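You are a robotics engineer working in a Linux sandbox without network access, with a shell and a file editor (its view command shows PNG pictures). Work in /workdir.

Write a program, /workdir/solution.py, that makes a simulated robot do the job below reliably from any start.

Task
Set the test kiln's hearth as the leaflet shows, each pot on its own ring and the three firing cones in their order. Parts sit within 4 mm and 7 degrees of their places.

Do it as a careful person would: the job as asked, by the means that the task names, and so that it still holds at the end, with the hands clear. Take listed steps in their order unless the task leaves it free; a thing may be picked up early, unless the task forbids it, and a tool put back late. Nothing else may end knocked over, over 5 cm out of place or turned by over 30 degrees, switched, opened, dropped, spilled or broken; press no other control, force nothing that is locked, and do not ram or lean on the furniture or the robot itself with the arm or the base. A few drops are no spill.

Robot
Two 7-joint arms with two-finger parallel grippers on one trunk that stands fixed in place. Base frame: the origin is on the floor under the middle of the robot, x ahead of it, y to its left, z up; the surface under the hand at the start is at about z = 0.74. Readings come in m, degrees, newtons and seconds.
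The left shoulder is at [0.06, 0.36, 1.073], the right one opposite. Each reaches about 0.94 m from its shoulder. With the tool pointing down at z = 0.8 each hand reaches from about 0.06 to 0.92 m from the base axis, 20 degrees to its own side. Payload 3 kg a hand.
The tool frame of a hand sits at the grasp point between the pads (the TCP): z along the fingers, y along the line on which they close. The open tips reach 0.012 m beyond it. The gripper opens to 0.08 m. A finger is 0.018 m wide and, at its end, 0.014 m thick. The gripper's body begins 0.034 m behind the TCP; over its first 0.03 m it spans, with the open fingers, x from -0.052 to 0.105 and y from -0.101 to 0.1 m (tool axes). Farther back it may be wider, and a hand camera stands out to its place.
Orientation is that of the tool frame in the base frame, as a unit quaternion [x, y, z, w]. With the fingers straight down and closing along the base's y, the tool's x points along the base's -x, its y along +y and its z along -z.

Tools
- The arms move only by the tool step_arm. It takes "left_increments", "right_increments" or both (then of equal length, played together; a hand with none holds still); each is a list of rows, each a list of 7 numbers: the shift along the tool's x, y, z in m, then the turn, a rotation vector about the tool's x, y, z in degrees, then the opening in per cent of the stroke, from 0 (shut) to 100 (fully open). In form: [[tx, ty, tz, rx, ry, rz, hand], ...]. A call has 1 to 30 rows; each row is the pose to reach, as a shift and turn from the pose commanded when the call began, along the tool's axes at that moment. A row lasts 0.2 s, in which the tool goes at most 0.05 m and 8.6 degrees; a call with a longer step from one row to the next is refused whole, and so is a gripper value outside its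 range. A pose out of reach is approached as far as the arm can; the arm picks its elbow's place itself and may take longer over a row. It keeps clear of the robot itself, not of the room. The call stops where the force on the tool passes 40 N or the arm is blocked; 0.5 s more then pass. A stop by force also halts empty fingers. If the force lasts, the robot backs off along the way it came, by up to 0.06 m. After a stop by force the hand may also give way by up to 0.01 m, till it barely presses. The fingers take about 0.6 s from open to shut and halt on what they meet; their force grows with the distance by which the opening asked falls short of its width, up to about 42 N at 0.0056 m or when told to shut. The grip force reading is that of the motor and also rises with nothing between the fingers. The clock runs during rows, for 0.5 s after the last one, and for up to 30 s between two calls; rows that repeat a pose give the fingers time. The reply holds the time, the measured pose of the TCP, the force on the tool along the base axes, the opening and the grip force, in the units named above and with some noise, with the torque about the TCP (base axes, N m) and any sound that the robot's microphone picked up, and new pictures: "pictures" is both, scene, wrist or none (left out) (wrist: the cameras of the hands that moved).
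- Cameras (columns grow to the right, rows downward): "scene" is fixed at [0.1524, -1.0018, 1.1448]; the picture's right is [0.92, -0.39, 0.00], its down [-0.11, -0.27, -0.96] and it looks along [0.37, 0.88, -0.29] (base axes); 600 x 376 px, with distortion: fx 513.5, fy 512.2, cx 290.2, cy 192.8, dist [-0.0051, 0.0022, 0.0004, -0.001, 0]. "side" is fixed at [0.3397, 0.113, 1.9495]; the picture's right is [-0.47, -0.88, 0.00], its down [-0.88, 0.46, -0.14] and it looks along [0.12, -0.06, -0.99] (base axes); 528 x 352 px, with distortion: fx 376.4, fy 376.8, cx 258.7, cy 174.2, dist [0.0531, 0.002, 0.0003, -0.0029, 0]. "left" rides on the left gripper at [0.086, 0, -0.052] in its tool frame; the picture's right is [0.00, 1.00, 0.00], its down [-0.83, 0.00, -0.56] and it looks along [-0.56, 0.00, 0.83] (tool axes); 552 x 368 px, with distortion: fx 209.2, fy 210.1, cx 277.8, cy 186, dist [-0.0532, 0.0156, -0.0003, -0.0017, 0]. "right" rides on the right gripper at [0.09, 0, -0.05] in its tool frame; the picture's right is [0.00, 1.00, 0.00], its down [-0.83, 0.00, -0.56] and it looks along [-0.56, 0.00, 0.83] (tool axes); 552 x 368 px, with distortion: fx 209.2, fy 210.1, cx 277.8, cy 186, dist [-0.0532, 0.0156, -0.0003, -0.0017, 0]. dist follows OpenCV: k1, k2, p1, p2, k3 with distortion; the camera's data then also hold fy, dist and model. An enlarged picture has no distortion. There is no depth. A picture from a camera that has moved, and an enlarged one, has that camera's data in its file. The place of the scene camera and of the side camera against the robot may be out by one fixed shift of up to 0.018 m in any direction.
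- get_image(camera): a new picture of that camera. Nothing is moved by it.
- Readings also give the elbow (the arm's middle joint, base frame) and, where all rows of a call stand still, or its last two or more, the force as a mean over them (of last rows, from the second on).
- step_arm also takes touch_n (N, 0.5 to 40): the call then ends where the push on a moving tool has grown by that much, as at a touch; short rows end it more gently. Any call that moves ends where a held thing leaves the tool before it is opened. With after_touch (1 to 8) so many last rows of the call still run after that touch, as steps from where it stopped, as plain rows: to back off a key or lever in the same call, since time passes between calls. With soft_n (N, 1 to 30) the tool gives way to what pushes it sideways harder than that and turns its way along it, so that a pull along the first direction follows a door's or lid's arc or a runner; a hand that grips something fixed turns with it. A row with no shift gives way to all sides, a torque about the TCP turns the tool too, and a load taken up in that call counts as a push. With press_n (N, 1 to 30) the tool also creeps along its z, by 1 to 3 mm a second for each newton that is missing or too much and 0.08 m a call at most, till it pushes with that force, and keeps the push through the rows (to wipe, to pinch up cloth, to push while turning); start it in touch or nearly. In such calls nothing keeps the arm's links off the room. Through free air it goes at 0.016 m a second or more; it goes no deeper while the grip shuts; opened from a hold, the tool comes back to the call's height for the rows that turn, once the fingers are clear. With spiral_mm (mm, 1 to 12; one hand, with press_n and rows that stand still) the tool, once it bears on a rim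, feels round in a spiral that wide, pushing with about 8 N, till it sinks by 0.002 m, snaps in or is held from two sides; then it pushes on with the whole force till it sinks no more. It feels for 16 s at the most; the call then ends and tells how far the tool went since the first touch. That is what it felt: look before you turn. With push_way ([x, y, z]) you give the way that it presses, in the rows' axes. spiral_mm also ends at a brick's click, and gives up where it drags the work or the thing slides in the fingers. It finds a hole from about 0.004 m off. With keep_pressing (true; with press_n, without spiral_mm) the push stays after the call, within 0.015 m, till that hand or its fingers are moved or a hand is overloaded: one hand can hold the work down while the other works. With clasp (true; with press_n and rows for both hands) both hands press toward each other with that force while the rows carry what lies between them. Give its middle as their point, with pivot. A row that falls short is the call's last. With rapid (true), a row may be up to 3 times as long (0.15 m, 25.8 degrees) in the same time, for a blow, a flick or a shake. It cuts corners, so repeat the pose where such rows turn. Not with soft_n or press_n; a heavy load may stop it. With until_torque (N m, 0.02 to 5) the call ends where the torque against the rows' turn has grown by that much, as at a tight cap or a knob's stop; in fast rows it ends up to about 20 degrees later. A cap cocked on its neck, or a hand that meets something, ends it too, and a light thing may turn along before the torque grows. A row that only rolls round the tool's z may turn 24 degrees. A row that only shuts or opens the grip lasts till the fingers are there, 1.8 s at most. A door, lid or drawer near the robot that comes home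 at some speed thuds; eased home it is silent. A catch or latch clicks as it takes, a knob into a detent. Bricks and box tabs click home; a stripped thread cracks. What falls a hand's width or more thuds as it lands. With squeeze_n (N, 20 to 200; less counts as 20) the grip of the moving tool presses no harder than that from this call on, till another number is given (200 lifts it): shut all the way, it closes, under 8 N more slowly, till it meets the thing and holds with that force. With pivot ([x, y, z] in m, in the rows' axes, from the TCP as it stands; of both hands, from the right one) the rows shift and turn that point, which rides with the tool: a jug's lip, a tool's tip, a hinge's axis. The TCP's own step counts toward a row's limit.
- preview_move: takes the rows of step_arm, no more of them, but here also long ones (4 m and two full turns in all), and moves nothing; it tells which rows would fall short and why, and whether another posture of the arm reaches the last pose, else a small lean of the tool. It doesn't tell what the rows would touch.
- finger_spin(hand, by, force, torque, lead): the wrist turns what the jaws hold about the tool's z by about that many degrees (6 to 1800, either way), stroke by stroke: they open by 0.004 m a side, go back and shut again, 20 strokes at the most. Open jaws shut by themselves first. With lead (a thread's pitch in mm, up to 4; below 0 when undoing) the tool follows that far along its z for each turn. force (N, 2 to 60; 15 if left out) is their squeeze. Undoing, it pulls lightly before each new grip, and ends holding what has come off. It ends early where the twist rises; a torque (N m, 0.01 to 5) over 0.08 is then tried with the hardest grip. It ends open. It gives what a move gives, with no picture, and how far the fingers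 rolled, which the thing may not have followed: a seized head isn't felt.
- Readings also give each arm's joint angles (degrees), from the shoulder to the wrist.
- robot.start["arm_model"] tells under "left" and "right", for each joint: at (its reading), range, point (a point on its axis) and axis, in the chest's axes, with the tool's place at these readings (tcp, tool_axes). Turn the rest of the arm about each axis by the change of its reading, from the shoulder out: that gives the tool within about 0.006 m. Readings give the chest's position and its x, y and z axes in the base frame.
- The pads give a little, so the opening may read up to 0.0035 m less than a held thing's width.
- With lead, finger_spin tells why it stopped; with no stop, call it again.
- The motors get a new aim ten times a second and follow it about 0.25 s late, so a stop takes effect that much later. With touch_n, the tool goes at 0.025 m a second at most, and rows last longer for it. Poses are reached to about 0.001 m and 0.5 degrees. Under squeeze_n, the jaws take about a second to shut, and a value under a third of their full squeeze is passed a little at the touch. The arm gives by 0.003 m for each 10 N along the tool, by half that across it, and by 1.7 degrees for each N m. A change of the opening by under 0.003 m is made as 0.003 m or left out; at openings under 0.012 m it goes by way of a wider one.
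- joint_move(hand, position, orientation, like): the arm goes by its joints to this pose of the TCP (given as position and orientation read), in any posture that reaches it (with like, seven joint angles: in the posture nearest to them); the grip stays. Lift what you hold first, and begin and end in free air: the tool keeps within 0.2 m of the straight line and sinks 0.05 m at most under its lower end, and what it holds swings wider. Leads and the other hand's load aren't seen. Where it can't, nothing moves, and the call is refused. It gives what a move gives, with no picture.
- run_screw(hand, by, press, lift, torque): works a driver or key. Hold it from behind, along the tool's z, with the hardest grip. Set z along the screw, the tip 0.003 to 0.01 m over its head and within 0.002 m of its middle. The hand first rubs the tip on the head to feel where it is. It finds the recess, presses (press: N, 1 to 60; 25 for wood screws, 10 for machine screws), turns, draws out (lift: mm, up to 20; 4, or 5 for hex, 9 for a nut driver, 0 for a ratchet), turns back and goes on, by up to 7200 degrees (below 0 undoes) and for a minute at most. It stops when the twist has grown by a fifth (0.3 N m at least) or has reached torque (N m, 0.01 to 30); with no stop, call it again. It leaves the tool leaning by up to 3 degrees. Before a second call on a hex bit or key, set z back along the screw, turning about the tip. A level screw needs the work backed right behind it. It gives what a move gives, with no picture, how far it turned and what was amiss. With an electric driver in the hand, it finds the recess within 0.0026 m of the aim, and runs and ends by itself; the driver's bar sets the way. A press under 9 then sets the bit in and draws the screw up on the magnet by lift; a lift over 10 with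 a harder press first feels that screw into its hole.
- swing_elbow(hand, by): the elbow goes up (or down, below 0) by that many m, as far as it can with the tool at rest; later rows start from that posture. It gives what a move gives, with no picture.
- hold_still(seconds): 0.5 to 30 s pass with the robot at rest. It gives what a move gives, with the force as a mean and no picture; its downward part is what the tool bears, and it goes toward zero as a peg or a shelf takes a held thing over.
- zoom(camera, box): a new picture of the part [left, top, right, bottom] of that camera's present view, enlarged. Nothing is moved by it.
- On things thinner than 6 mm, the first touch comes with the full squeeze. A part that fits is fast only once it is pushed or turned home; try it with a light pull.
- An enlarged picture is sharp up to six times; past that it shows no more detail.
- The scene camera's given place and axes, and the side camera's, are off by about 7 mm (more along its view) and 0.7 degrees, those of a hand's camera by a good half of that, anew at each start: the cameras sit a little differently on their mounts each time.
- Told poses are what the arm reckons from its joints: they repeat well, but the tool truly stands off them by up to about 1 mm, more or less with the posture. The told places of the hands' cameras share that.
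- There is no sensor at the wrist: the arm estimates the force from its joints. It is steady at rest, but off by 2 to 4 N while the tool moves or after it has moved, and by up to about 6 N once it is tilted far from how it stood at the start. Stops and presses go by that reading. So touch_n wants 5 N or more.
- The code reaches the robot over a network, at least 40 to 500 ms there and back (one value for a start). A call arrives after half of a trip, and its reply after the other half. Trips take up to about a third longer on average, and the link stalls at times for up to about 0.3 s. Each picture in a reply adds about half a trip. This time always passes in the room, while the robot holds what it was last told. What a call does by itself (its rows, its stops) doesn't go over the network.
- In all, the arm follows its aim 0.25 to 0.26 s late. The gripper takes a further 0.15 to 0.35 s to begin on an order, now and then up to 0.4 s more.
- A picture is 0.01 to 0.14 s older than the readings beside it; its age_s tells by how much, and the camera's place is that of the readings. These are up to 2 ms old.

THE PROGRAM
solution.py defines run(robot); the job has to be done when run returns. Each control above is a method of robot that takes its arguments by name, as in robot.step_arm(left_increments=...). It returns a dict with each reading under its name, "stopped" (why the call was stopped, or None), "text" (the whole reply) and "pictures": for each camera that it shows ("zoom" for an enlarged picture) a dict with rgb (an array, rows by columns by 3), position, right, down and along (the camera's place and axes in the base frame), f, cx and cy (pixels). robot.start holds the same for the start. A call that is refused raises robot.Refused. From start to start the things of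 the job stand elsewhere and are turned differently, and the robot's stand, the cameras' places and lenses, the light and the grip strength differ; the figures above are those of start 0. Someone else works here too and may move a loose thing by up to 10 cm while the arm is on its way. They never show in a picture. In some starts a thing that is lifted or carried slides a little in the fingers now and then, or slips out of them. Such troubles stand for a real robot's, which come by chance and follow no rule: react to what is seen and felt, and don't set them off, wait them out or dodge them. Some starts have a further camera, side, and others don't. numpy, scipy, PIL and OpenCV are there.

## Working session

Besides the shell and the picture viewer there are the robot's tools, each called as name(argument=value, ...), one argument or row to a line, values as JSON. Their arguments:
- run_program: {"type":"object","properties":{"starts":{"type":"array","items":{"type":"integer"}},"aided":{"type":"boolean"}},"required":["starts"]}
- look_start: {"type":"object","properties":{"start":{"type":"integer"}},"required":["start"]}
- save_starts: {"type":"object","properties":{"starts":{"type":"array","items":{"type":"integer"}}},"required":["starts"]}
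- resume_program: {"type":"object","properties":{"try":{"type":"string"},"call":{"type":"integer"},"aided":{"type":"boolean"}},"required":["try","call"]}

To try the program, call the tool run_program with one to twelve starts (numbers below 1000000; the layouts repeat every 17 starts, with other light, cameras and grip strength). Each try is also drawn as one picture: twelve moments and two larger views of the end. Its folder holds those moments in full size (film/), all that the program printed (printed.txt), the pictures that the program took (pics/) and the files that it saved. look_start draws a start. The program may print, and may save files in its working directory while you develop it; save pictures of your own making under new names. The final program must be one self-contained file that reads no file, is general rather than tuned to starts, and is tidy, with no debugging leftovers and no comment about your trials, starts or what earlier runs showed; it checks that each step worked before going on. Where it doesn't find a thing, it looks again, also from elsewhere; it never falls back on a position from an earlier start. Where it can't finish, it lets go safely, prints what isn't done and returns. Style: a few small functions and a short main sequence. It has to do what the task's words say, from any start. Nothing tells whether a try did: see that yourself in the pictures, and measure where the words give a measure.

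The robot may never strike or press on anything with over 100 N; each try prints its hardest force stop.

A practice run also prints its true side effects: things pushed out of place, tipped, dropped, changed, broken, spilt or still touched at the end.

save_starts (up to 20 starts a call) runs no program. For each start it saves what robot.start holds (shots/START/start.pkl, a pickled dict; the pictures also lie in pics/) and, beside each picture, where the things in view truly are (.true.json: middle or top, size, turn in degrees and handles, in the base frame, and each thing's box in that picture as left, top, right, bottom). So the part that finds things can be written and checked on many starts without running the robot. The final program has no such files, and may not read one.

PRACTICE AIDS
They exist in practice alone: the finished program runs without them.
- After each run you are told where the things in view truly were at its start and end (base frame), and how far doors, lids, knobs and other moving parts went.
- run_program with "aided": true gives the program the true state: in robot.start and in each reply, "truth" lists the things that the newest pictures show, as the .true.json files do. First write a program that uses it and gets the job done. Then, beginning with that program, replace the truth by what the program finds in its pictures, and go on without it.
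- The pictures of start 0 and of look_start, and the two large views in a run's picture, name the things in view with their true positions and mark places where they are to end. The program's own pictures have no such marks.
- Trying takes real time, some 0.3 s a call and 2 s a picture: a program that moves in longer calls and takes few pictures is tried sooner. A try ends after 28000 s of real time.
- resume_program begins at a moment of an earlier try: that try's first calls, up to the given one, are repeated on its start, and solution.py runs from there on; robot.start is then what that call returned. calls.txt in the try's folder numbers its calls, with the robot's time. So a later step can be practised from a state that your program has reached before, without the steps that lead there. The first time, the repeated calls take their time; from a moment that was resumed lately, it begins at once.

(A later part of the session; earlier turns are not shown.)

```bash
cd /workdir; cat src/a_*.py src/b_*.py
```

```text
"""Sets the test kiln's hearth: props, pots, shelves, cone holder and cones, in the leaflet's order."""
import itertools
from contextlib import contextmanager, suppress
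from dataclasses import dataclass, field, replace
from functools import cache

import cv2
import numpy as np
from scipy.ndimage import gaussian_filter1d
from scipy.optimize import least_squares
from scipy.spatial.transform import Rotation

MM = 0.001
BENCH = 0.74
UP = np.array([0.0, 0.0, 1.0])


def turn(axis, degrees):
    return Rotation.from_euler(axis, degrees, degrees=True).as_matrix()


def spin(vector):
    return Rotation.from_rotvec(vector).as_matrix()


def unit(vector):
    return vector / (np.linalg.norm(vector) + 1e-12)


def wrap(angle, period=360):
    return (angle + period / 2) % period - period / 2


def compass(count):
    angles = np.arange(count) * 2 * np.pi / count
    return np.c_[np.cos(angles), np.sin(angles)]


def oblong(half_x, half_y):
    return np.array([(half_x, half_y), (-half_x, half_y), (-half_x, -half_y), (half_x, -half_y)], float)


def circle(x, y, radius):
    return (x, y) + radius * compass(32)


def border(x, y, half_x, half_y):
    corners = (x, y) + oblong(half_x, half_y)
    return np.concatenate([np.linspace(a, b, 12, endpoint=False) for a, b in zip(corners, np.roll(corners, -1, 0))])


# ---------------------------------------------------------------- the parts

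@dataclass(eq=False)
class Shape:
    """A stack of cross-sections (height, scale of the corners, rounding radius), in mm."""
    sections: list
    corners: np.ndarray = field(default_factory=lambda: np.zeros((1, 2)))
    period: int = 0                                # the turn after which it looks the same; 0 if round
    rims: list = field(default_factory=list)       # edges on its top face
    lines: list = field(default_factory=list)      # lines painted on its top face
    holes: list = field(default_factory=list)      # where other parts go into it

    def __post_init__(self):
        ways = compass(48)
        outermost = self.corners[np.argmax(ways @ self.corners.T, 1)]
        self.loops = MM * np.array([np.c_[scale * outermost + radius * ways, np.full(len(ways), z)]
                                    for z, scale, radius in self.sections])
        self.height, self.flat = self.loops[-1, 0, 2], self.period >= 180
        self.radius = np.linalg.norm(self.loops[..., :2], axis=2).max()

    def tilted(self, degrees, roll=0):
        """Its pose on level ground when it is tipped by that much, with its middle over the origin."""
        axes = turn('y', -degrees) @ turn('z', roll)
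        return Pose(-axes[:, 2] * (1, 1, 0) * self.height / 2 - (self.loops @ axes[2]).min() * UP, axes)


def prop_shape(body):
    return Shape([(0, 0, 15), (body - 1.4, 0, 15), (body, 0, 6.5), (body + 13.6, 0, 6.5), (body + 18.7, 0, 4)])


def slab(half_x, half_y, height, period, rims=(), lines=(), holes=()):
    return Shape([(0, 1, 0), (height, 1, 0)], oblong(half_x, half_y), period, rims, lines, holes)


PINS = [(60, -78), (60, 78), (-60, 0)]
BACK_RING, LEFT_RING, RIGHT_RING = RINGS = [(46, 0), (-44, 64), (-44, -64)]
JAR_RING, HOLDER_FRAME = (-22, 50), (0, -40)
CONE_HOLES, CONE_COLOURS = [(0, 26), (0, 0), (0, -26)], ('pink', 'yellow', 'green')
RACK_HOLES = [(0, 46.8), (0, 0), (0, -46.8)]
CONE_FOOT = 5 * MM

RING_LINES = [circle(*ring, 25.2) for ring in RINGS]
SHELF_RIMS = [circle(*pin, 8) for pin in PINS] + [border(0, 0, 82, 100)]
HEARTH = slab(100, 114, 40, 360, lines=RING_LINES)
MIDDLE_SHELF = slab(82, 100, 8, 360, SHELF_RIMS, RING_LINES)
TOP_SHELF = slab(82, 100, 8, 360, SHELF_RIMS, [circle(*JAR_RING, 25.2), border(*HOLDER_FRAME, 19.45, 41.4)])
HOLDER = slab(16, 39, 18, 180, [circle(*hole, 9.64) for hole in CONE_HOLES] + [border(0, 0, 16, 39)], holes=CONE_HOLES)
RACK = slab(17, 65, 18, 180, [circle(*hole, 10.2) for hole in RACK_HOLES] + [border(0, 0, 17, 65)], holes=RACK_HOLES)
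STAND = slab(41, 50, 35, 180)
TALL_PROP, SHORT_PROP = prop_shape(88), prop_shape(60)
BOTTLE = Shape([(0, 9.2, 8.1), (9, 12.4, 6.3), (42.7, 12.4, 6.3), (46, 10.5, 7.7), (62.7, 0, 8.7), (68.2, 0, 8.7),
                (74.7, 0, 10.5), (76, 0, 9.6)], oblong(1, 1), 90)
CUP = Shape([(0, 0, 17.7), (15.5, 0, 23.3), (23, 0, 24.3), (46, 0, 24.9)], rims=[circle(0, 0, 24.9), circle(0, 0, 20.7)])
JAR = Shape([(0, 0, 18.9), (14.3, 0, 23.9), (29.9, 0, 23.9), (38, 0, 20.9)], rims=[circle(0, 0, 17.1)], holes=[(0, 0)])
LID = Shape([(0, 0, 15), (7.2, 0, 15), (7.2, 0, 22.9), (9.5, 0, 22.9), (13, 0, 6.5), (26, 0, 6.5)])
CONE = Shape([(0, 9.2, 0), (60, 3.2, 0)], compass(3), 120)

# Log colour against the bench's blue: (red - green, green - blue, brightness), then the spread of each.
COLOURS = {
    'bench': ((0.00, 0.00, -0.1), (0.05, 0.05, 0.45)),
    'white': ((0.22, 0.22, 0.2), (0.04, 0.04, 0.60)),
    'brick': ((0.29, 0.30, 0.4), (0.04, 0.04, 0.45)),
    'tan': ((0.31, 0.39, 0.0), (0.06, 0.06, 0.50)),
    'brown': ((0.57, 0.58, -0.5), (0.10, 0.13, 0.45)),
    'black': ((0.50, 0.30, -1.35), (0.12, 0.11, 0.28)),
    'shade': ((0.35, 0.12, -1.9), (0.25, 0.12, 0.25)),
    'green': ((-0.09, 0.42, -0.25), (0.08, 0.12, 0.55)),
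    'blue': ((-0.17, -0.22, -0.5), (0.07, 0.07, 0.50)),
    'red': ((1.10, 0.45, -1.0), (0.22, 0.15, 0.55)),
    'yellow': ((0.44, 1.00, -0.5), (0.12, 0.25, 0.65)),
    'pink': ((0.62, 0.13, -0.15), (0.12, 0.07, 0.40)),
}
ALSO_LOOKS = {'tan': {'brick': 0.6}, 'brick': {'tan': 0.6}, 'white': {'brick': 0.3}, 'black': {'shade': 0.8},
              'brown': {'black': 0.4, 'shade': 0.4}, 'red': {'shade': 0.5, 'black': 0.2}, 'yellow': {'shade': 0.4}}


@dataclass(eq=False)
class Pose:
    at: np.ndarray = field(default_factory=lambda: np.zeros(3))
    axes: np.ndarray = field(default_factory=lambda: np.eye(3))

    def __matmul__(self, other):
        return Pose(self.world(other.at), self.axes @ other.axes)

    def __add__(self, shift):
        return Pose(self.at + shift, self.axes)

    def inverse(self):
        return Pose(-self.at @ self.axes, self.axes.T)

    def world(self, points):
        return self.at + points @ self.axes.T

    @property
    def upright(self):
        return self.axes[2, 2] > 0.99

    @property
    def fallen(self):
        return self.axes[2, 2] < 0.6

    @property
    def yaw(self):
        return np.degrees(np.arctan2(self.axes[1, 0], self.axes[0, 0]))


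@dataclass(eq=False)
class Thing(Pose):
    """A part; its place is the middle of its underside."""
    name: str = ''
    shape: Shape = None
    colour: str = ''

    @property
    def middle(self):
        return self.spot((0, 0), self.shape.height / 2)

    @property
    def shelf(self):
        return self.shape in (MIDDLE_SHELF, TOP_SHELF)

    @property
    def points(self):
        return self.world(self.shape.loops.reshape(-1, 3))

    def spot(self, xy, z=None):
        """A point given in mm on its top face (or at the height z), in the base frame."""
        return self.world(np.array([xy[0] * MM, xy[1] * MM, self.shape.height if z is None else z]))

    def moved(self, pose):
        return Thing(pose.at, pose.axes, self.name, self.shape, self.colour)

    def set(self, pose):
        self.at, self.axes = pose.at, pose.axes


def part(name, shape, colour):
    return Thing(name=name, shape=shape, colour=colour)


def turned(axis, degrees):
    return Pose(axes=turn(axis, degrees))


# ---------------------------------------------------------------- seeing

SEARCH_YAWS = {0: [0], 90: range(0, 90, 15), 120: range(0, 120, 15), 180: range(-90, 90, 6), 360: range(-45, 46, 3)}


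@dataclass
class Lens:
    """What is learnt about a hand's camera, for all its pictures."""
    mount: np.ndarray = field(default_factory=lambda: np.zeros(9))         # its shift and turn, and its arm's offset
    bench: np.ndarray = None                                               # the tone in which it shows the bench


class View:
    """A hand camera's picture."""

    def __init__(self, picture, lens, hand_parts):
        self.picture, self.lens, self.mount, self.hand_parts = picture, lens, lens.mount, hand_parts
        u, _, v = np.linalg.svd(np.array([picture['right'], picture['down'], picture['along']], float).T)
        self.told_axes = u @ v
        self.rgb = cv2.GaussianBlur(picture['rgb'].astype(np.float32), (0, 0), 0.7)
        self.likeness = {}

    @property
    def eye(self):
        return self.picture['position'] + self.told_axes @ self.mount[:3] + self.mount[6:]

    def project(self, points):
        local = (points - self.eye) @ (self.told_axes @ spin(self.mount[3:6]))
        x, y = (np.clip(local[..., k] / np.maximum(local[..., 2], 1e-3), -4, 4) for k in (0, 1))
        k1, k2, p1, p2, _ = self.picture.get('dist', [0] * 5)
        r = np.minimum(x * x + y * y, 3)
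        gain = 1 + k1 * r + k2 * r * r
        x, y = x * gain + 2 * p1 * x * y + p2 * (r + 2 * x * x), y * gain + p1 * (r + 2 * y * y) + 2 * p2 * x * y
        f = self.picture['f']
        return np.stack([self.picture['cx'] + f * x, self.picture['cy'] + self.picture.get('fy', f) * y], -1)

    def scale(self, point):
        """Pixels per metre at that point."""
        return self.picture['f'] / max((point - self.eye) @ self.told_axes[:, 2], 0.02)

    def clear(self, things=()):
        """1 where neither the hand nor one of these things is in the way."""
        mask = np.ones(self.rgb.shape[:2], np.float32)
        for solid in self.hand_parts + [thing.world(pair) for thing in things for pair in frusta(thing.shape)]:
            cv2.fillConvexPoly(mask, cv2.convexHull(self.project(solid).round().astype(np.int32)), 0)
        return cv2.erode(mask, np.ones((3, 3)))

    def like(self, colour):
        """How likely each pixel is to have that colour."""
        if not self.likeness:
            r, g, b = np.log(self.rgb + 12).transpose(2, 0, 1)
            tone = np.dstack([r - g, g - b, (r + g + b) / 3])
            if self.lens.bench is None:
                blueness = -tone[..., 0] - tone[..., 1]
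                self.lens.bench = np.median(tone[np.abs(blueness - np.percentile(blueness, 92)) < 0.05], 0)
            tone -= self.lens.bench
            odds = {name: np.exp(-0.5 * (((tone - mean) / spread) ** 2).sum(2)) for name, (mean, spread) in COLOURS.items()}
            total = sum(odds.values()) + 1e-3
            for name, value in odds.items():
                value = value + sum(weight * odds[other] for other, weight in ALSO_LOOKS.get(name, {}).items())
                self.likeness[name] = (value / total).astype(np.float32)
            line = cv2.morphologyEx(g, cv2.MORPH_BLACKHAT, np.ones((7, 7)))
            self.likeness['line'] = np.clip(line / 0.15, 0, 1)
        return self.likeness[colour]

    def coloured(self, thing, colour, known):
        """The share of that colour in the picture where the thing should be; nan if it is mostly out of sight."""
        hiding = [other for other in known if hides(other, thing, self)]
        shown = self.clear(hiding) - self.clear(hiding + [thing])
        whole = cv2.contourArea(cv2.convexHull(self.project(thing.points).astype(np.float32)))
        return (self.like(colour) * shown).sum() / shown.sum() if shown.sum() > 0.4 * whole + 30 else np.nan


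def frusta(shape):
    return [np.r_[low, high] for low, high in zip(shape.loops, shape.loops[1:])]


def sample(image, pixels):
    return cv2.remap(image, pixels.astype(np.float32), None, cv2.INTER_LINEAR) if pixels.size else pixels[..., 0]


def plan_view(views, masks, colour, grid, z):
    """The views laid over each other on the plane at height z: the colour's summed likeness and the number of views."""
    points = np.dstack([grid, np.full(grid.shape[:2], z)])
    total = sum(sample(np.dstack([view.like(colour) * mask, mask]), view.project(points)) for view, mask in zip(views, masks))
    return total[..., 0], total[..., 1]


def cuts(thing):
    """Level cuts through the thing: the height of each and its outline about the thing's place."""
    loops = thing.shape.loops
    starts, ends = (thing.world(np.r_[along, around].reshape(-1, 3))
                    for along, around in ((loops[:-1], loops), (loops[1:], np.roll(loops, 1, 1))))
    low, high = np.sort([starts[:, 2], ends[:, 2]], 0)
    shares = [0.999] if thing.shape.flat and thing.upright else [0.08, 0.3, 0.5, 0.72, 0.94]
    for z in low.min() + (high.max() - low.min()) * np.array(shares):
        a, b = (points[(low < z) & (z <= high)] for points in (starts, ends))
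        crossings = a + (b - a) * ((z - a[:, 2]) / (b - a)[:, 2])[:, None]
        yield z, cv2.convexHull((crossings - thing.at)[:, :2].astype(np.float32))[:, 0]


def stencils(thing, cut, yaw, cell, half):
    """Patterns (colour, sign, cells) that the thing leaves in the plan view at the height of that cut."""
    def drawn(loops, width):
        cells = np.zeros((2 * half + 1,) * 2, np.float32)
        for loop in loops:
            corners = [(16 * (half + (loop @ turn('z', yaw)[:2, :2].T)[:, ::-1] / cell)).round().astype(np.int32)]
            cv2.polylines(cells, corners, True, 1, width, shift=4) if width else cv2.fillPoly(cells, corners, 1, shift=4)
        return cells
    shape, inside = thing.shape, drawn([cut], 0)
    around = cv2.dilate(inside, cv2.getStructuringElement(cv2.MORPH_ELLIPSE, (int(0.016 / cell) | 1,) * 2)) - inside
    if shape in (HOLDER, RACK) and thing.upright:
        holes = drawn([MM * rim for rim in shape.rims[:3]], 0)
        return [(thing.colour, 1, inside - holes), (thing.colour, -0.5, around), (thing.colour, -0.5, holes)]
    patterns = [(thing.colour, 1, inside), (thing.colour, -0.7, around)]
    if shape.lines:
        patterns += [('line', 2, drawn([MM * line for line in shape.lines], 2)), ('line', -2, inside)]
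    return patterns


def search(thing, views, span, known=(), cell=0.003):
    """Slides and turns the thing on its level, within span. Returns where it best explains the views' colours."""
    levels, foot = list(cuts(thing)), thing.points[:, 2].min()
    known = [other for other in known if not (thing.shape is CONE and other.shape.holes)]
    masks = [view.clear([other for other in known if other.points[:, 2].max() > foot + 0.002]) for view in views]
    half = int((max(np.linalg.norm(cut, axis=1).max() for _, cut in levels) + 0.012) / cell)
    xs, ys = (thing.at[k] + cell * np.arange(-n, n + 1) for k, n in enumerate((np.array(span) / cell).astype(int) + half))
    grid = np.stack(np.meshgrid(xs, ys, indexing='ij'), -1)
    places = grid[half:-half, half:-half]
    places = np.dstack([places, np.full(places.shape[:2], thing.at[2])])
    yaws = SEARCH_YAWS[thing.shape.period] if thing.upright else range(0, 360, 12)
    scores = np.zeros((len(yaws), *places.shape[:2]))
    for z, cut in levels:
        plans = {colour: plan_view(views, masks, colour, grid, z) for colour in [thing.colour] + ['line'] * bool(thing.shape.lines)}
        for k, yaw in enumerate(yaws):
            for colour, sign, cells in stencils(thing, cut, yaw, cell, half):
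                likeness, seen = (cv2.matchTemplate(layer, cells / cells.sum(), cv2.TM_CCORR) for layer in plans[colour])
                scores[k] += sign * likeness / (seen + 0.15) / len(levels)
    for other in known:
        scores[:, gaps(places + 0.003 * UP, other) < 0.002] = -1
    found = []
    while len(found) < 5 and scores.max() > (0.45 * found[0][0] if found else 0.03):
        k, i, j = np.unravel_index(scores.argmax(), scores.shape)
        found.append((scores[k, i, j], thing.moved(Pose(places[i, j], turn('z', yaws[k]) @ thing.axes))))
        scores[:, np.linalg.norm(places - places[i, j], axis=2) < 0.016] = -1
    return found


def find(thing, poses, views, span, known=()):
    """Sets the thing to where colours and edges show it, resting as in one of the poses and within span of it.
    A block whose holes are seen counts for more than its outline alone, and so does lying the way that it last lay.
    Returns whether there is such a place."""
    guesses = [(0.7 * score + 0.25 * (pose.upright and thing.shape.flat), guess)
               for pose in poses for score, guess in search(thing.moved(pose), views, span, known)]
    guesses, best = sorted(guesses, key=lambda guess: -guess[0])[:6 + len(poses)], 0
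    overturned, heading = Pose(thing.shape.height * UP, turn('y', 180)), thing.axes[:2, 2]
    guesses += [(merit, guess.moved(guess @ overturned)) for merit, guess in guesses if thing.shape.flat and guess.fallen]
    for merit, guess in guesses:
        square = np.isclose(guess.axes[2, 2], round(guess.axes[2, 2]))        # it stands or lies flat, and doesn't lean
        share = fit(guess, views, None if square else (5, 5, 4, 10, 10, 10), known)
        merit += share + 0.1 * square + 0.06 * heading @ guess.axes[:2, 2]
        if share > 0.55 and (square or not guess.upright) and merit > best:
            best = merit
            thing.set(guess)
    return best


def gaps(points, thing):
    """How far each point is from the thing and from the space under it."""
    local = (points - thing.at) @ thing.axes
    corner = np.abs(thing.shape.loops[..., :2]).max((0, 1))
    if thing.shape.flat:
        aside = np.linalg.norm(np.maximum(np.abs(local[..., :2]) - corner, 0), axis=-1)
    else:
        aside = np.maximum(np.linalg.norm(local[..., :2], axis=-1) - thing.shape.radius, 0)
    return np.hypot(aside, np.maximum(local[..., 2] - thing.shape.height, 0))


def outline(thing, view):
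    """Points of the thing (in its own frame) that lie on its silhouette, with the picture's normals there."""
    solids = frusta(thing.shape)
    step = min(view.scale(thing.at) * 0.002 * (1 + 20 * thing.shape.radius), 25)
    hulls, points, normals, owners = [], [], [], []
    for k, solid in enumerate(solids):
        pixels = view.project(thing.world(solid)).astype(np.float32)
        order = cv2.convexHull(pixels, returnPoints=False)[:, 0]
        order = np.r_[order, order[0]]
        hulls.append(pixels[order])
        sides = np.diff(hulls[-1], axis=0)
        run = np.r_[0, np.cumsum(np.linalg.norm(sides, axis=1))]
        stops = np.arange(step / 2, run[-1], step)
        side = sides[np.searchsorted(run, stops) - 1]
        points.append(np.stack([np.interp(stops, run, solid[order, axis]) for axis in range(3)], 1))
        normals.append(np.c_[side[:, 1], -side[:, 0]] / np.linalg.norm(side, axis=1)[:, None])
        owners += [k] * len(stops)
    points, normals = np.concatenate(points), np.concatenate(normals)
    pixels = view.project(thing.world(points)) + 0.5 * normals
    shown = [all(k == owner or cv2.pointPolygonTest(hull, tuple(pixel), False) < 0 for k, hull in enumerate(hulls))
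             for pixel, owner in zip(pixels, owners)]
    return points[shown], normals[shown]


def features(thing, view):
    """Silhouette, rims and painted lines: points in the thing's frame, normals in the picture, and which are lines."""
    shape, eye, loops = thing.shape, thing.inverse().world(view.eye), []
    if thing.upright or eye[2] > shape.height:
        loops = [np.c_[MM * loop, np.full(len(loop), shape.height)] for loop in (*shape.rims, *shape.lines)]
    elif eye[2] < 0 and not shape.period:
        loops = shape.loops[:1]
    from_above = shape.flat and thing.upright and eye[2] > 0.085
    found = [] if from_above else [(*outline(thing, view), False)]
    for k, points in enumerate(loops):
        pixels = view.project(thing.world(points))
        along = np.roll(pixels, -1, 0) - np.roll(pixels, 1, 0)
        normals = np.c_[along[:, 1], -along[:, 0]] / (np.linalg.norm(along, axis=1)[:, None] + 1e-9)
        found.append((points, normals, k >= len(loops) - len(shape.lines)))
    return (np.concatenate([f[0] for f in found]), np.concatenate([f[1] for f in found]),
            np.concatenate([np.full(len(f[0]), f[2]) for f in found]))


class Trace:
    """How strongly the picture shows an edge or a line at each offset across each of a thing's features."""

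    def __init__(self, thing, view, mask, reach, floor=0):
        points, normals, painted = features(thing, view)
        pixels = view.project(thing.world(points))
        seen = (sample(mask, pixels[None])[0] > 0.99) & (thing.world(points)[:, 2] > floor)
        self.view, self.points, self.normals, self.pixels = view, points[seen], normals[seen], pixels[seen]
        self.scale = view.scale(thing.world(points.mean(0)) if len(points) else thing.at)
        self.offsets = np.arange(-1, 1.001, 1 / 40) * (reach + 4 / self.scale)
        self.strength = np.zeros((seen.sum(), len(self.offsets)))
        if seen.any():
            colours = sample(view.rgb, self.pixels[:, None] + self.scale * self.offsets[:, None] * self.normals[:, None])
            pitch = self.offsets[1] - self.offsets[0]
            blur = max(0.8 / self.scale, reach / 12)
            slope = gaussian_filter1d(colours, blur / pitch, axis=1, order=1) * blur / pitch
            grey = slope.mean(2, keepdims=True)
            edge = np.linalg.norm(grey + 2.5 * (slope - grey), axis=2)
            blur = max(blur, 0.0007) / pitch
            line = gaussian_filter1d(colours[..., 1], blur, axis=1) - gaussian_filter1d(colours[..., 1], 2.5 * blur, axis=1)
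            contrast = np.where(painted[seen, None], np.maximum(-line, 0), edge) / (colours.mean((1, 2))[:, None] + 30)
            self.strength = contrast / (contrast + 0.05)

    def shifts(self, thing):
        """How far each feature has moved across itself, in metres, if the thing is there."""
        return ((self.view.project(thing.world(self.points)) - self.pixels) * self.normals).sum(1) / self.scale

    def score(self, shifts):
        index = np.rint((shifts - self.offsets[0]) / (self.offsets[1] - self.offsets[0])).astype(int)
        return self.strength[np.arange(len(self.points)), np.clip(index, 0, len(self.offsets) - 1)].sum(-1)

    def peaks(self):
        """The offset of the strongest near edge of each feature, and its strength."""
        rows = np.arange(len(self.points))
        crest = (self.strength > np.roll(self.strength, 1, 1)) & (self.strength >= np.roll(self.strength, -1, 1))
        merit = (self.strength * crest * np.exp(-2 * (self.offsets / self.offsets[-1]) ** 2))[:, 1:-1]
        k = merit.argmax(1) + 1
        before, top, after = (self.strength[rows, k + j] for j in (-1, 0, 1))
        between = np.clip(0.5 * (before - after) / np.minimum(before - 2 * top + after, -1e-9), -1, 1)
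        return self.offsets[k] + between * (self.offsets[1] - self.offsets[0]), top * crest[rows, k]


def nudged(thing, twist, frame):
    """The thing after a small shift and turn in that frame."""
    return thing.moved(frame @ Pose(twist[:3], spin(twist[3:])) @ frame.inverse() @ thing)


def fit(thing, views, play, known=(), frame=None):
    """Lays the thing's edges on those in the views. play bounds the shift (mm) and turn (degrees) about the
    frame's axes; without it, the thing stays on its level. Returns the share of its features that were found."""
    frame, level = frame or Pose(thing.middle), None if play else thing.at[2]
    play = play or (5, 5, 1, 0, 0, 10 * bool(thing.shape.period or not thing.upright))
    play = np.r_[MM * np.array(play[:3], float), np.radians(play[3:])]
    masks = [view.clear([other for other in known if hides(other, thing, view)]) for view in views]
    floor = max((other.spot((0, 0))[2] - 0.001 for other in known if other.shape.holes and not gaps(thing.at, other)), default=0)
    draws = np.random.default_rng(0).uniform(-1, 1, (3000, 6))
    lever = thing.shape.radius if thing.upright else thing.shape.height / 2
    state, share = np.zeros(6), 0
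    for width in (1, 0.3, 0.1, 0, 0, 0):
        here = nudged(thing, state * play, frame)
        reach = max(1.2 * width * (play[:3].max() + play[3:].max() * lever), 0.001)
        traces = [trace for trace in (Trace(here, view, mask, reach, floor) for view, mask in zip(views, masks)) if len(trace.points)]
        if sum(len(trace.points) for trace in traces) < 12:
            return 0
        slopes = [np.array([trace.shifts(nudged(thing, (state + 0.01 * unit) * play, frame)) for unit in np.eye(6)]) / 0.01
                  for trace in traces]
        if width:
            tries = width * draws
            scores = sum(trace.score(tries @ slope) for trace, slope in zip(traces, slopes))
            state = state + tries[np.argmax(scores * (1 - 0.03 * ((state + tries) ** 2 * (play > 0)).sum(1)))]
            continue
        offsets, strength = (np.concatenate(part) for part in zip(*(trace.peaks() for trace in traces)))
        noise = np.concatenate([np.full(len(trace.points), 0.0002 + 0.3 / trace.scale) for trace in traces])
        slope, step = np.concatenate(slopes, 1).T / noise[:, None], np.zeros(6)
        for _ in range(5):
            misfit = offsets / noise - slope @ step
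            weights = strength / (1 + misfit ** 2)
            step = np.linalg.solve(slope.T * weights @ slope + 4 * np.eye(6), slope.T * weights @ (offsets / noise) - 4 * state)
        state, share = state + step, np.mean((np.abs(misfit) < 2) & (strength > 0.25))
    seen = nudged(thing, state * play, frame)
    thing.set(seen + (level - seen.at[2]) * UP if level else seen)
    return share


def hides(other, thing, view):
    """Whether the other thing may stand between the camera and the thing."""
    nearer = np.linalg.norm((other.at - view.eye)[:2]) < np.linalg.norm((thing.at - view.eye)[:2]) + 0.02
    own, its = thing.points[:, 2], other.points[:, 2]
    return its.min() > max(own.max() - 0.015, own.min() + 0.002) or (nearer and its.max() > own.min() + 0.02)
```

```bash
cd /workdir; cat src/c_*.py src/d_*.py
```

```text
# ---------------------------------------------------------------- moving

DOWN = np.diag([-1.0, 1.0, -1.0])
SIDES = {'left': 1, 'right': -1}
WIDE_OPEN = 0.08
UPPER_ARM, FOREARM = 0.327, 0.393


class Trouble(Exception):
    """A step did not work."""


class Blocked(Trouble):
    """An arm met something on its way."""

    def __init__(self, arm, pose, how):
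        super().__init__(f'the {arm.side} arm {how}')
        self.arm, self.pose = arm, pose


class OutOfReach(Blocked):
    """An arm's joints don't take it to a pose."""


class Lost(Trouble):
    """A part is not where it was thought to be."""

    def __init__(self, thing, how):
        super().__init__(f'the {thing.name} {how}')
        self.thing = thing


def pointing(at, yaw=0, lean=0):
    """A tool pose with the fingers down, turned by yaw and leaning toward that yaw."""
    return Pose(np.array(at, float), turn('z', yaw) @ turn('y', -lean) @ DOWN)


def alike(one, other, metres, degrees):
    return np.linalg.norm(one.at - other.at) < metres and np.trace(one.axes.T @ other.axes) > 1 + 2 * np.cos(np.radians(degrees))


def block(xs, ys, zs):
    return MM * np.array(list(itertools.product(xs, ys, zs)), float)


def hand_outline(opening):
    """Convex solids in the tool frame that cover what a hand's camera sees of its own hand."""
    half = opening / 2 / MM
    solids = [block((-30, 30), (-104, 104), (-44, -34))]
    for s in (1, -1):
        solids.append(block((-10, 10), (s * (half - 1), s * (half + 16)), (-7, 13)))
        solids.append(np.r_[block((-11, 11), (s * (half + 3), s * (half + 18)), [-6]),
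                            block((-13, 13), (s * half, s * (half + 29)), (-36, -22))])
    return solids


class Arm:
    def __init__(self, robot, side):
        self.robot, self.side, self.sign = robot, side, SIDES[side]
        self.reading = robot.start
        self.shoulder = np.array(robot.start['chest position']) + robot.start['arm_model'][side]['point'][0]
        self.grip, self.load = WIDE_OPEN, None
        self.lens = Lens()
        camera, back = robot.start['pictures'][side], self.pose.inverse()
        self.camera = dict(camera, position=back.world(np.array(camera['position'])),
                           **{key: back.axes @ camera[key] for key in ('right', 'down', 'along')})

    @property
    def pose(self):
        return Pose(self.reading[self.side + '_position'] + self.lens.mount[6:],
                    Rotation.from_quat(self.reading[self.side + '_orientation']).as_matrix())

    @property
    def opening(self):
        return self.reading[self.side + '_opening']

    def bearing(self, at):
        return np.degrees(np.arctan2(*(at - self.shoulder)[1::-1]))

    def forearm(self, pose):
        """With the tool at this pose and the elbow up: the wrist joint's place, the way back along the forearm,
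        and the way to the side on which the forearm runs past the wrist."""
        along = pose.axes[:, 2]
        flange = pose.at - 0.207 * along
        back = direct = unit(self.shoulder - flange)
        for _ in range(2):
            way = back + 0.3 * direct
            inward = unit(way - way @ along * along)
            wrist = flange + 0.088 * inward
            line, span = unit(self.shoulder - wrist), np.linalg.norm(self.shoulder - wrist)
            rise = np.arccos(min((span ** 2 + FOREARM ** 2 - UPPER_ARM ** 2) / (2 * span * FOREARM), 1)) + 0.21
            back = np.cos(rise) * line + np.sin(rise) * unit(UP - line[2] * line)
        return wrist, back, self.sign * np.cross(inward, along)

    def stretch(self, pose):
        """The distance from shoulder to wrist."""
        return np.linalg.norm(self.forearm(pose)[0] - self.shoulder)

    def folding(self, pose):
        """Above 0 where the tool points so far outward that the wrist may fold under the forearm."""
        flange = pose.at - 0.207 * pose.axes[:, 2]
        return 0.5 - unit(self.forearm(pose)[0] - flange) @ unit(self.shoulder - flange)

    def twist(self, pose):
        """How far the last joint is turned from the middle of its range."""
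        x, y, _ = pose.inverse().world(self.forearm(pose)[0])
        return wrap(self.sign * np.degrees(np.arctan2(y, x)) + 45)

    def unwound(self, pose):
        """The pose as (x, y, z, tilt about x, tilt about y, yaw), the yaw counted within the wrist's range."""
        axis = np.cross(pose.axes[:, 2], UP)
        tilt = unit(axis) * np.arctan2(np.linalg.norm(axis), -pose.axes[2, 2])
        ahead = spin(-tilt) @ -pose.axes[:, 0]
        middle = self.bearing(pose.at) + self.sign * (self.twist(pose) - 45)
        return np.r_[pose.at, np.degrees(tilt[:2]), middle + wrap(np.degrees(np.arctan2(ahead[1], ahead[0])) - middle)]

    def between(self, start, end, step):
        """Poses from start to end, at most step (m) apart and turning the way that the wrist allows."""
        a, b = self.unwound(start), self.unwound(end)
        count = int(max(np.linalg.norm((b - a)[:3]) / step, (np.linalg.norm((b - a)[3:5]) + abs(b - a)[5]) / min(7, 300 * step)))
        return [Pose(x[:3], spin(np.r_[np.radians(x[3:5]), 0]) @ turn('z', x[5]) @ DOWN) for x in np.linspace(a, b, count + 2)[1:]]

    def rows(self, poses, grips):
        """The poses as steps from here, their turns counted on past half a round."""
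        rows, last = [], np.zeros(3)
        for step, grip in zip((self.pose.inverse() @ pose for pose in poses), grips):
            short = Rotation.from_matrix(step.axes).as_rotvec(degrees=True)
            last = min(short, short - 360 * unit(short), key=lambda way: np.linalg.norm(way - last))
            rows.append(np.r_[step.at, last, min(grip / 0.0008, 100)].tolist())
        return {self.side + '_increments': rows}

    def follow(self, poses, grips, **options):
        """Runs through the poses, one a row, with the load following. Only a touch that is felt for may end it early."""
        for first in range(0, len(poses), 24):
            start, rows, self.grip = self.pose, poses[first:first + 24], grips[first:first + 24][-1]
            self.reading = self.robot.step_arm(**self.rows(rows, grips[first:]), **options)
            stopped, load = self.reading['stopped'] or '', self.load
            if load:
                load.set(self.pose @ start.inverse() @ load)
                if self.opening < 0.002 or 'left the tool' in stopped:
                    self.load = None
                    raise Lost(load, 'slipped from the fingers')
            if stopped and 'touch_n' not in options:
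                raise Blocked(self, self.pose, 'was ' + stopped)
            if stopped:
                return
            if not alike(self.pose, rows[-1], 0.015, 6):
                raise OutOfReach(self, poses[-1], 'fell short')

    def go(self, *stops, grip=None, step=0.04, **options):
        """Goes in straight lines through the stops."""
        path = [self.pose]
        for stop in stops:
            path += self.between(path[-1], stop, step)
        self.follow(path[1:] + path[-1:], [self.grip if grip is None else grip] * len(path), **options)

    def settle(self, pose, within):
        """Comes down to the pose, again from a little higher while the hand ends up beside it."""
        for _ in range(4):
            self.go(pose + 0.005 * UP, pose, step=0.004, touch_n=7)
            if self.reading['stopped'] or np.linalg.norm((self.pose.at - pose.at)[:2]) < within:
                return

    def straighten(self):
        """Brings the elbow back into the upright plane through the hand, which stays where it is."""
        joints, bearing = self.reading[self.side + '_joint angles'], self.bearing(self.pose.at)
        if max(abs(joints[2]), abs(joints[4])) > 7:
            like = [-self.sign * bearing, -27, 0, 145, 0, 62, self.twist(self.pose) - 45]
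            self.reading = self.robot.joint_move(hand=self.side, position=self.reading[self.side + '_position'],
                                                 orientation=self.reading[self.side + '_orientation'], like=like)

    def set_grip(self, opening, **options):
        """Opens or shuts the fingers, and goes on with that if a jolt halts them."""
        self.load = None
        for _ in range(3):
            with suppress(Blocked):
                return self.follow([self.pose] * 3, [opening] * 3, **options)

    def can_reach(self, *stops):
        path = [self.pose]
        for stop in stops:
            path += self.between(path[-1], stop, 0.04)[::-12][::-1]
        try:
            return 'short' not in self.robot.preview_move(**self.rows(path[1:], [self.grip] * len(path)))['text']
        except self.robot.Refused:
            return True

    def look(self, at=None, radius=None):
        """A picture from this hand; enlarged, if given a place and the radius to be shown around it."""
        hand = [self.pose.world(solid) for solid in hand_outline(self.opening)]
        if at is None:
            return View(self.robot.get_image(camera=self.side)['pictures'][self.side], self.lens, hand)
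        own, local = View(self.camera, self.lens, []), self.pose.inverse().world(at)
        size = np.array(self.camera['rgb'].shape[1::-1])
        half = size / 2 * np.clip(2 * radius * own.scale(local) / size[1], 1 / 6, 1)
        middle = np.clip(own.project(local), half, size - half)
        box = [int(edge) for edge in np.r_[middle - half, middle + half]]
        return View(self.robot.zoom(camera=self.side, box=box)['pictures']['zoom'], self.lens, hand)


# ---------------------------------------------------------------- keeping clear

CELL, CORNER, CELLS = 0.0025, np.array([0.05, -1.0]), (560, 800)
MARGINS = {0.003: np.inf, 0.006: 4, 0.010: 2, 0.016: 1}           # the cost of coming that close to something


def shell(xs, ys, zs):
    points = block(xs, ys, zs)
    return points[((points == points.min(0)) | (points == points.max(0))).any(1)]


BALL = np.array([(*(np.cos(rise) * way), np.sin(rise)) for rise in np.radians([-80, -60, -40, -20, 0]) for way in compass(14)])
FOREARM_BALLS = MM * np.array([(0, -5, 66), (0, 40, 66), (0, 80, 66), (50, 82, 58), (100, 82, 55), (150, 70, 60),
                               (200, 35, 72), (250, 0, 75)])        # back from the wrist, aside, radius
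PALM = np.r_[shell((-26, -13, 0, 13, 26), range(-90, 91, 9), (-34, -48, -62, -78, -95)),
             block((-24, -12, 0, 12, 24), (-101, 101), (-40, -52, -66, -80)),
             shell((-53, -40), (-16, -5, 5, 16), (-42, -55, -70)),
             block(range(36, 80, 9), (-6, 6), [-50]),
             shell(range(76, 117, 10), (-19, -6, 6, 19), range(-78, -35, 14)),
             [(*(0.058 * way), z) for way in compass(28) for z in np.arange(-0.26, -0.115, 0.02)]]


@cache
def finger_points(opening):
    half = opening / 2 / MM
    return np.concatenate([block((-9, -3, 3, 9), s * (half + np.array(ys)), [z]) for s in (1, -1) for z, ys in (
        (12, (0, 7, 14)), (4, (0, 15)), (-4, (0, 16)), (-12, (6, 21)), (-20, (10, 19, 27)), (-28, (10, 27)))])


def arm_points(arm, pose):
    """Points on the palm, the wrist and the underside of the forearm."""
    wrist, back, aside = arm.forearm(pose)
    balls = wrist + FOREARM_BALLS[:, :2] @ (back, aside)
    return np.r_[pose.world(PALM), (balls[:, None] + FOREARM_BALLS[:, 2, None, None] * BALL).reshape(-1, 3)]


def surface(thing):
    """Points all over the thing, for clearance."""
    loops = thing.shape.loops
    if thing.shape.flat:
        return thing.world(shell(*np.linspace(loops.min((0, 1)), loops.max((0, 1)), 12).T / MM))
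    return thing.world(np.linspace(loops[:-1, ::3], loops[1:, ::3], 7).reshape(-1, 3))


def disc(radius, cell=CELL):
    return cv2.getStructuringElement(cv2.MORPH_ELLIPSE, (2 * round(radius / cell) + 1,) * 2)


class Relief:
    """The heights of the room and of the things in it, widened by each of the margins."""

    def __init__(self, room, things):
        heights = np.zeros(CELLS, np.float32)
        for solid in sorted((thing.world(pair) for thing in things for pair in frusta(thing.shape)), key=lambda s: s[:, 2].max()):
            corners = (16 * (solid[:, :2] - CORNER)[:, ::-1] / CELL).round().astype(np.int32)
            cv2.fillConvexPoly(heights, cv2.convexHull(corners), solid[:, 2].max(), shift=4)
        self.widened = {margin: cv2.dilate(np.maximum(heights, room), disc(margin - CELL / 2)) for margin in MARGINS}

    def depth(self, points, margin):
        """How far the deepest of the points lies under the relief."""
        i, j = np.clip(np.rint((points[:, :2] - CORNER) / CELL), 0, np.array(CELLS) - 1).astype(int).T
        return (self.widened[margin][i, j] - points[:, 2]).max()

    def cost(self, arm, pose, opening):
        """How awkward the pose is for the arm; infinite if it is out of reach or touches something."""
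        fingers = pose.world(finger_points(opening))
        if self.depth(fingers, min(MARGINS)) > -0.001 or np.linalg.norm(pose.at - 0.207 * pose.axes[:, 2] - arm.shoulder) > 0.8:
            return np.inf
        stretch, twist = arm.stretch(pose), abs(arm.twist(pose))
        if stretch > 0.712 or twist > 146:
            return np.inf
        cost = 100 * max(stretch - 0.68, 0) + 2 * max(stretch - 0.5, 0) + 0.03 * max(twist - 110, 0) + 0.002 * twist
        cost += 16 * max(arm.folding(pose), 0)
        for points, headroom in ((arm_points(arm, pose), 1), (fingers, 0)):
            cost += next((price for margin, price in MARGINS.items() if self.depth(points, margin) > -headroom * margin - 0.001), 0)
        return cost


# ---------------------------------------------------------------- choosing grasps

@dataclass
class Grip:
    tips: float                    # height of the finger tips on the part
    width: float                   # of the part there
    spare: float                   # how much wider the fingers open to take it
    yaws: tuple = (0,)             # of the hand against the part
    centre: tuple = (0, 0)         # between the fingers
    cost: float = 0
    roll: float = 0                # of the hand about its own axis


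def endwise(length, radius):
    """A grip on both ends of a fallen part, that far from its axis."""
    return Grip(length / 2 - 0.0085, length, 0.012, centre=(radius, 0), cost=5, roll=90)


ANY_SIDE = tuple(range(0, 90, 15))
GRIPS = {
    TALL_PROP: [Grip(0.066, 0.030, 0.022)],
    SHORT_PROP: [Grip(0.038, 0.030, 0.022), Grip(0.046, 0.030, 0.012, cost=3)],
    BOTTLE: [Grip(0.062, 0.018, 0.022, ANY_SIDE), Grip(0.066, 0.018, 0.014, ANY_SIDE, cost=3)],
    CUP: [Grip(0.028, 0.048, 0.018), Grip(0.034, 0.048, 0.010, cost=3)],
    JAR: [Grip(0.0145, 0.047, 0.018), Grip(0.0205, 0.047, 0.010, cost=3)],
    LID: [Grip(0.0145, 0.013, 0.022)],
    HOLDER: [Grip(0.005, 0.0315, 0.018, (90,)),
             *(Grip(0.009, 0.0315, 0.010, (90,), (0, y), 2 + 100 * abs(y)) for y in (0, 0.022, -0.022)),
             *(Grip(0.010, 0.0775, 0.0025, (0,), (x, 0), 9 + 200 * abs(x)) for x in (0, 0.008, -0.008))],
    CONE: [Grip(0.027, 0.0084, 0.012, (90, 270), (0.0014, 0)), Grip(0.039, 0.0072, 0.012, (90, 270), (0.0012, 0), 3)],
}
FALLEN_GRIPS = {
    TALL_PROP: [Grip(0.060, 0.030, 0.016), Grip(0.060, 0.030, 0.006, cost=3), Grip(0.030, 0.030, 0.010, cost=2),
                Grip(0.004, 0.030, 0.010, cost=4), Grip(0.090, 0.013, 0.006, cost=5)],
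    SHORT_PROP: [Grip(0.037, 0.030, 0.016), Grip(0.037, 0.030, 0.006, cost=3), Grip(0.006, 0.030, 0.010, cost=3),
                 Grip(0.062, 0.013, 0.006, cost=4), endwise(0.0593, 0.017)],
    BOTTLE: [Grip(0.059, 0.018, 0.018, ANY_SIDE), Grip(0.020, 0.037, 0.012, cost=2)],
    CUP: [Grip(0.024, 0.048, 0.016), Grip(0.024, 0.048, 0.006, cost=3), Grip(0.015, 0.048, 0.014, cost=3), endwise(0.046, 0.0175)],
    JAR: [Grip(0.014, 0.047, 0.016), Grip(0.014, 0.047, 0.006, cost=3), Grip(0.009, 0.047, 0.014, cost=3), endwise(0.038, 0.016)],
    LID: [Grip(-0.003, 0.0455, 0.014)],
    HOLDER: [Grip(-0.001, 0.0775, 0.0025, centre=(0.004, 0)), Grip(-0.009, 0.0775, 0.0025, cost=3)],
    CONE: [Grip(0.028, 0.007, 0.016, centre=(0.0095, 0))],
}
RIGHTS = {TALL_PROP: 8, SHORT_PROP: 12, BOTTLE: 15, CUP: 26, JAR: 30, LID: 74, HOLDER: 40, CONE: 4}    # tilts from which it drops onto its foot
LEANS = (0, 8, -12, 16, 24, -24, 32, -36, 40)
SIDE_LEANS = sorted((sign * lean for lean in range(34, 180, 8) for sign in (-1, 1)), key=lambda lean: abs(abs(lean) - 66))
ENGAGES = {TALL_PROP: 0.012, SHORT_PROP: 0.011, LID: 0.007, CONE: 0.013}        # how far it slides onto a pin or into a hole


@dataclass
class Plan:
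    cost: float
    arm: Arm
    grip: Grip
    pick: Pose             # the tool in the part's frame when it is taken
    place: Pose            # the tool in the goal's frame when it is let go

    @property
    def sideways(self):
        return self.pick.axes[2, 2] > -0.6


def holding(grip, yaw, lean):
    """The tool in the part's frame, with the middle of the pads on the part's axis."""
    tool = pointing((*grip.centre, grip.tips + 0.0085 * np.abs(turn('y', lean)[0]).sum()), yaw, lean)
    return tool @ Pose(-0.0035 * UP, turn('z', grip.roll))


def easiest(arm, relief, pose, holds, opening):
    """The cheapest of the holds on a part in that pose, with its cost. The fingers should close on a level."""
    costs = [relief.cost(arm, tool, opening) + 6 * abs(tool.axes[2, 1]) for tool in (pose @ hold for hold in holds)]
    return min(costs), holds[np.argmin(costs)]


def plans(arms, relief, thing, goal):
    """The ways to take the thing and set it on the goal, best first. A fallen thing is taken from the side."""
    rolls = [turned('z', angle) for angle in range(0, 360, thing.shape.period or 15)]
    plumb = goal.inverse() @ Pose(thing.moved(goal).middle)
    ends, found = rolls if goal.fallen else [plumb @ roll @ plumb.inverse() for roll in rolls], []
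    grips, leans = (FALLEN_GRIPS[thing.shape], SIDE_LEANS) if thing.fallen else (GRIPS[thing.shape], LEANS)
    for grip, lean, arm in itertools.product(grips, leans, arms):
        awkward = grip.cost + 0.08 * abs(abs(lean) - abs(leans[0])) + 0.5 * (lean < 0)
        if sum(plan.cost < awkward for plan in found) > 3 or (grip.roll and abs(lean) != 90):
            continue
        for yaw in grip.yaws:
            hold = holding(grip, yaw + 180 * (thing.fallen and lean > 0), lean)
            if hold.inverse().world(thing.shape.loops)[..., 2].min() < -0.031:             # it would meet the palm
                continue
            picking, pick = easiest(arm, relief, thing, [roll @ hold for roll in rolls], grip.width + grip.spare)
            if picking < np.inf:
                placing, place = easiest(arm, relief, goal, [end @ hold for end in ends], grip.width + min(grip.spare, 0.012))
                if placing < np.inf:
                    found.append(Plan(awkward + picking + placing, arm, grip, pick, place))
    return sorted(found, key=lambda plan: plan.cost)


@dataclass
class ShelfPlan:
    cost: float
    arm: Arm
    slant: float           # of the fingers, away from the robot
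    hold: Pose             # the tool in the shelf's frame
    lane: np.ndarray = None        # points that the hand and the shelf sweep over


def hinged(y, degrees):
    """A turn about the line along x that runs through this y."""
    return Pose(np.array([0, y, 0])) @ turned('x', degrees) @ Pose(np.array([0, -y, 0]))


def shelf_holding(side, slant, offset):
    """The tool in a shelf's frame: level, with the finger tips 22 mm in from the edge at that side."""
    axes = turn('x', -90 * side) @ turn('y', -slant) @ DOWN
    return Pose(np.array([offset, side * 0.078, 0.004]) - 0.012 * axes[:, 2], axes)


def levering(shelf, plan):
    """Tool poses and openings that bring one finger under the shelf's edge and lever it up on its stand."""
    side, steeper, path = plan.arm.sign, 0.16 * plan.slant, []
    for lifted, slope, opening, back in ((0, 42, 0.08, 0.045), (0, 42, 0.08, 0), (5, 38, 0.066, 0), (10, 33, 0.047, 0),
                                         (15, 28, 0.03, 0), (21, 22, 0.016, 0)):
        early = 1 - lifted / 21
        tool = plan.hold + (0, -side * (0.007 - MM * steeper * early), opening / 2 - 0.004) + -back * plan.hold.axes[:, 2]
        path.append((shelf @ hinged(-0.05 * side, side * lifted) @ hinged(0.1 * side, side * (slope + steeper * early - lifted)) @ tool, opening))
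    return path


def landing(goal, side):
    """The shelf resting on the far prop, its held edge still a little high so that the palm clears the hearth."""
    return goal @ hinged(-0.078 * side, 3.5 * side)


def leaving(goal, plan):
    """Tool poses and openings that let the shelf down and draw the fingers off it."""
    side = plan.arm.sign
    tilted = goal @ hinged(0.1 * side, 12 * side) @ plan.hold + 0.008 * UP
    return [(pose, 0.038) for pose in (landing(goal, side) @ plan.hold, tilted, tilted + -0.035 * tilted.axes[:, 2])]


def shelf_plans(arm, room, things, shelf, goal):
    """The ways to take the shelf by its outer edge and lay it on the goal, best first."""
    relief, found = Relief(np.where(room > BENCH + 0.01, room, 0), things), []
    for slant, offset in itertools.product((0, 10, 18, 26, 34, 42), (-0.008, 0.004, 0.016)):
        plan = ShelfPlan(0.1 * slant + 50 * abs(offset - 0.004), arm, slant, shelf_holding(arm.sign, slant, offset))
        paths = levering(shelf, plan), leaving(goal, plan)
        plan.cost += sum(max(relief.cost(arm, pose, opening) for pose, opening in path) for path in paths)
        if plan.cost < np.inf:
            swept = [np.r_[arm_points(arm, pose), pose.world(finger_points(opening))] for pose, opening in sum(paths, [])]
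            plan.lane = np.concatenate(swept + [shelf.world(block(range(-87, 88, 6), range(-110, 111, 10), [-25]))])
            found.append(plan)
    return sorted(found, key=lambda plan: plan.cost)
```

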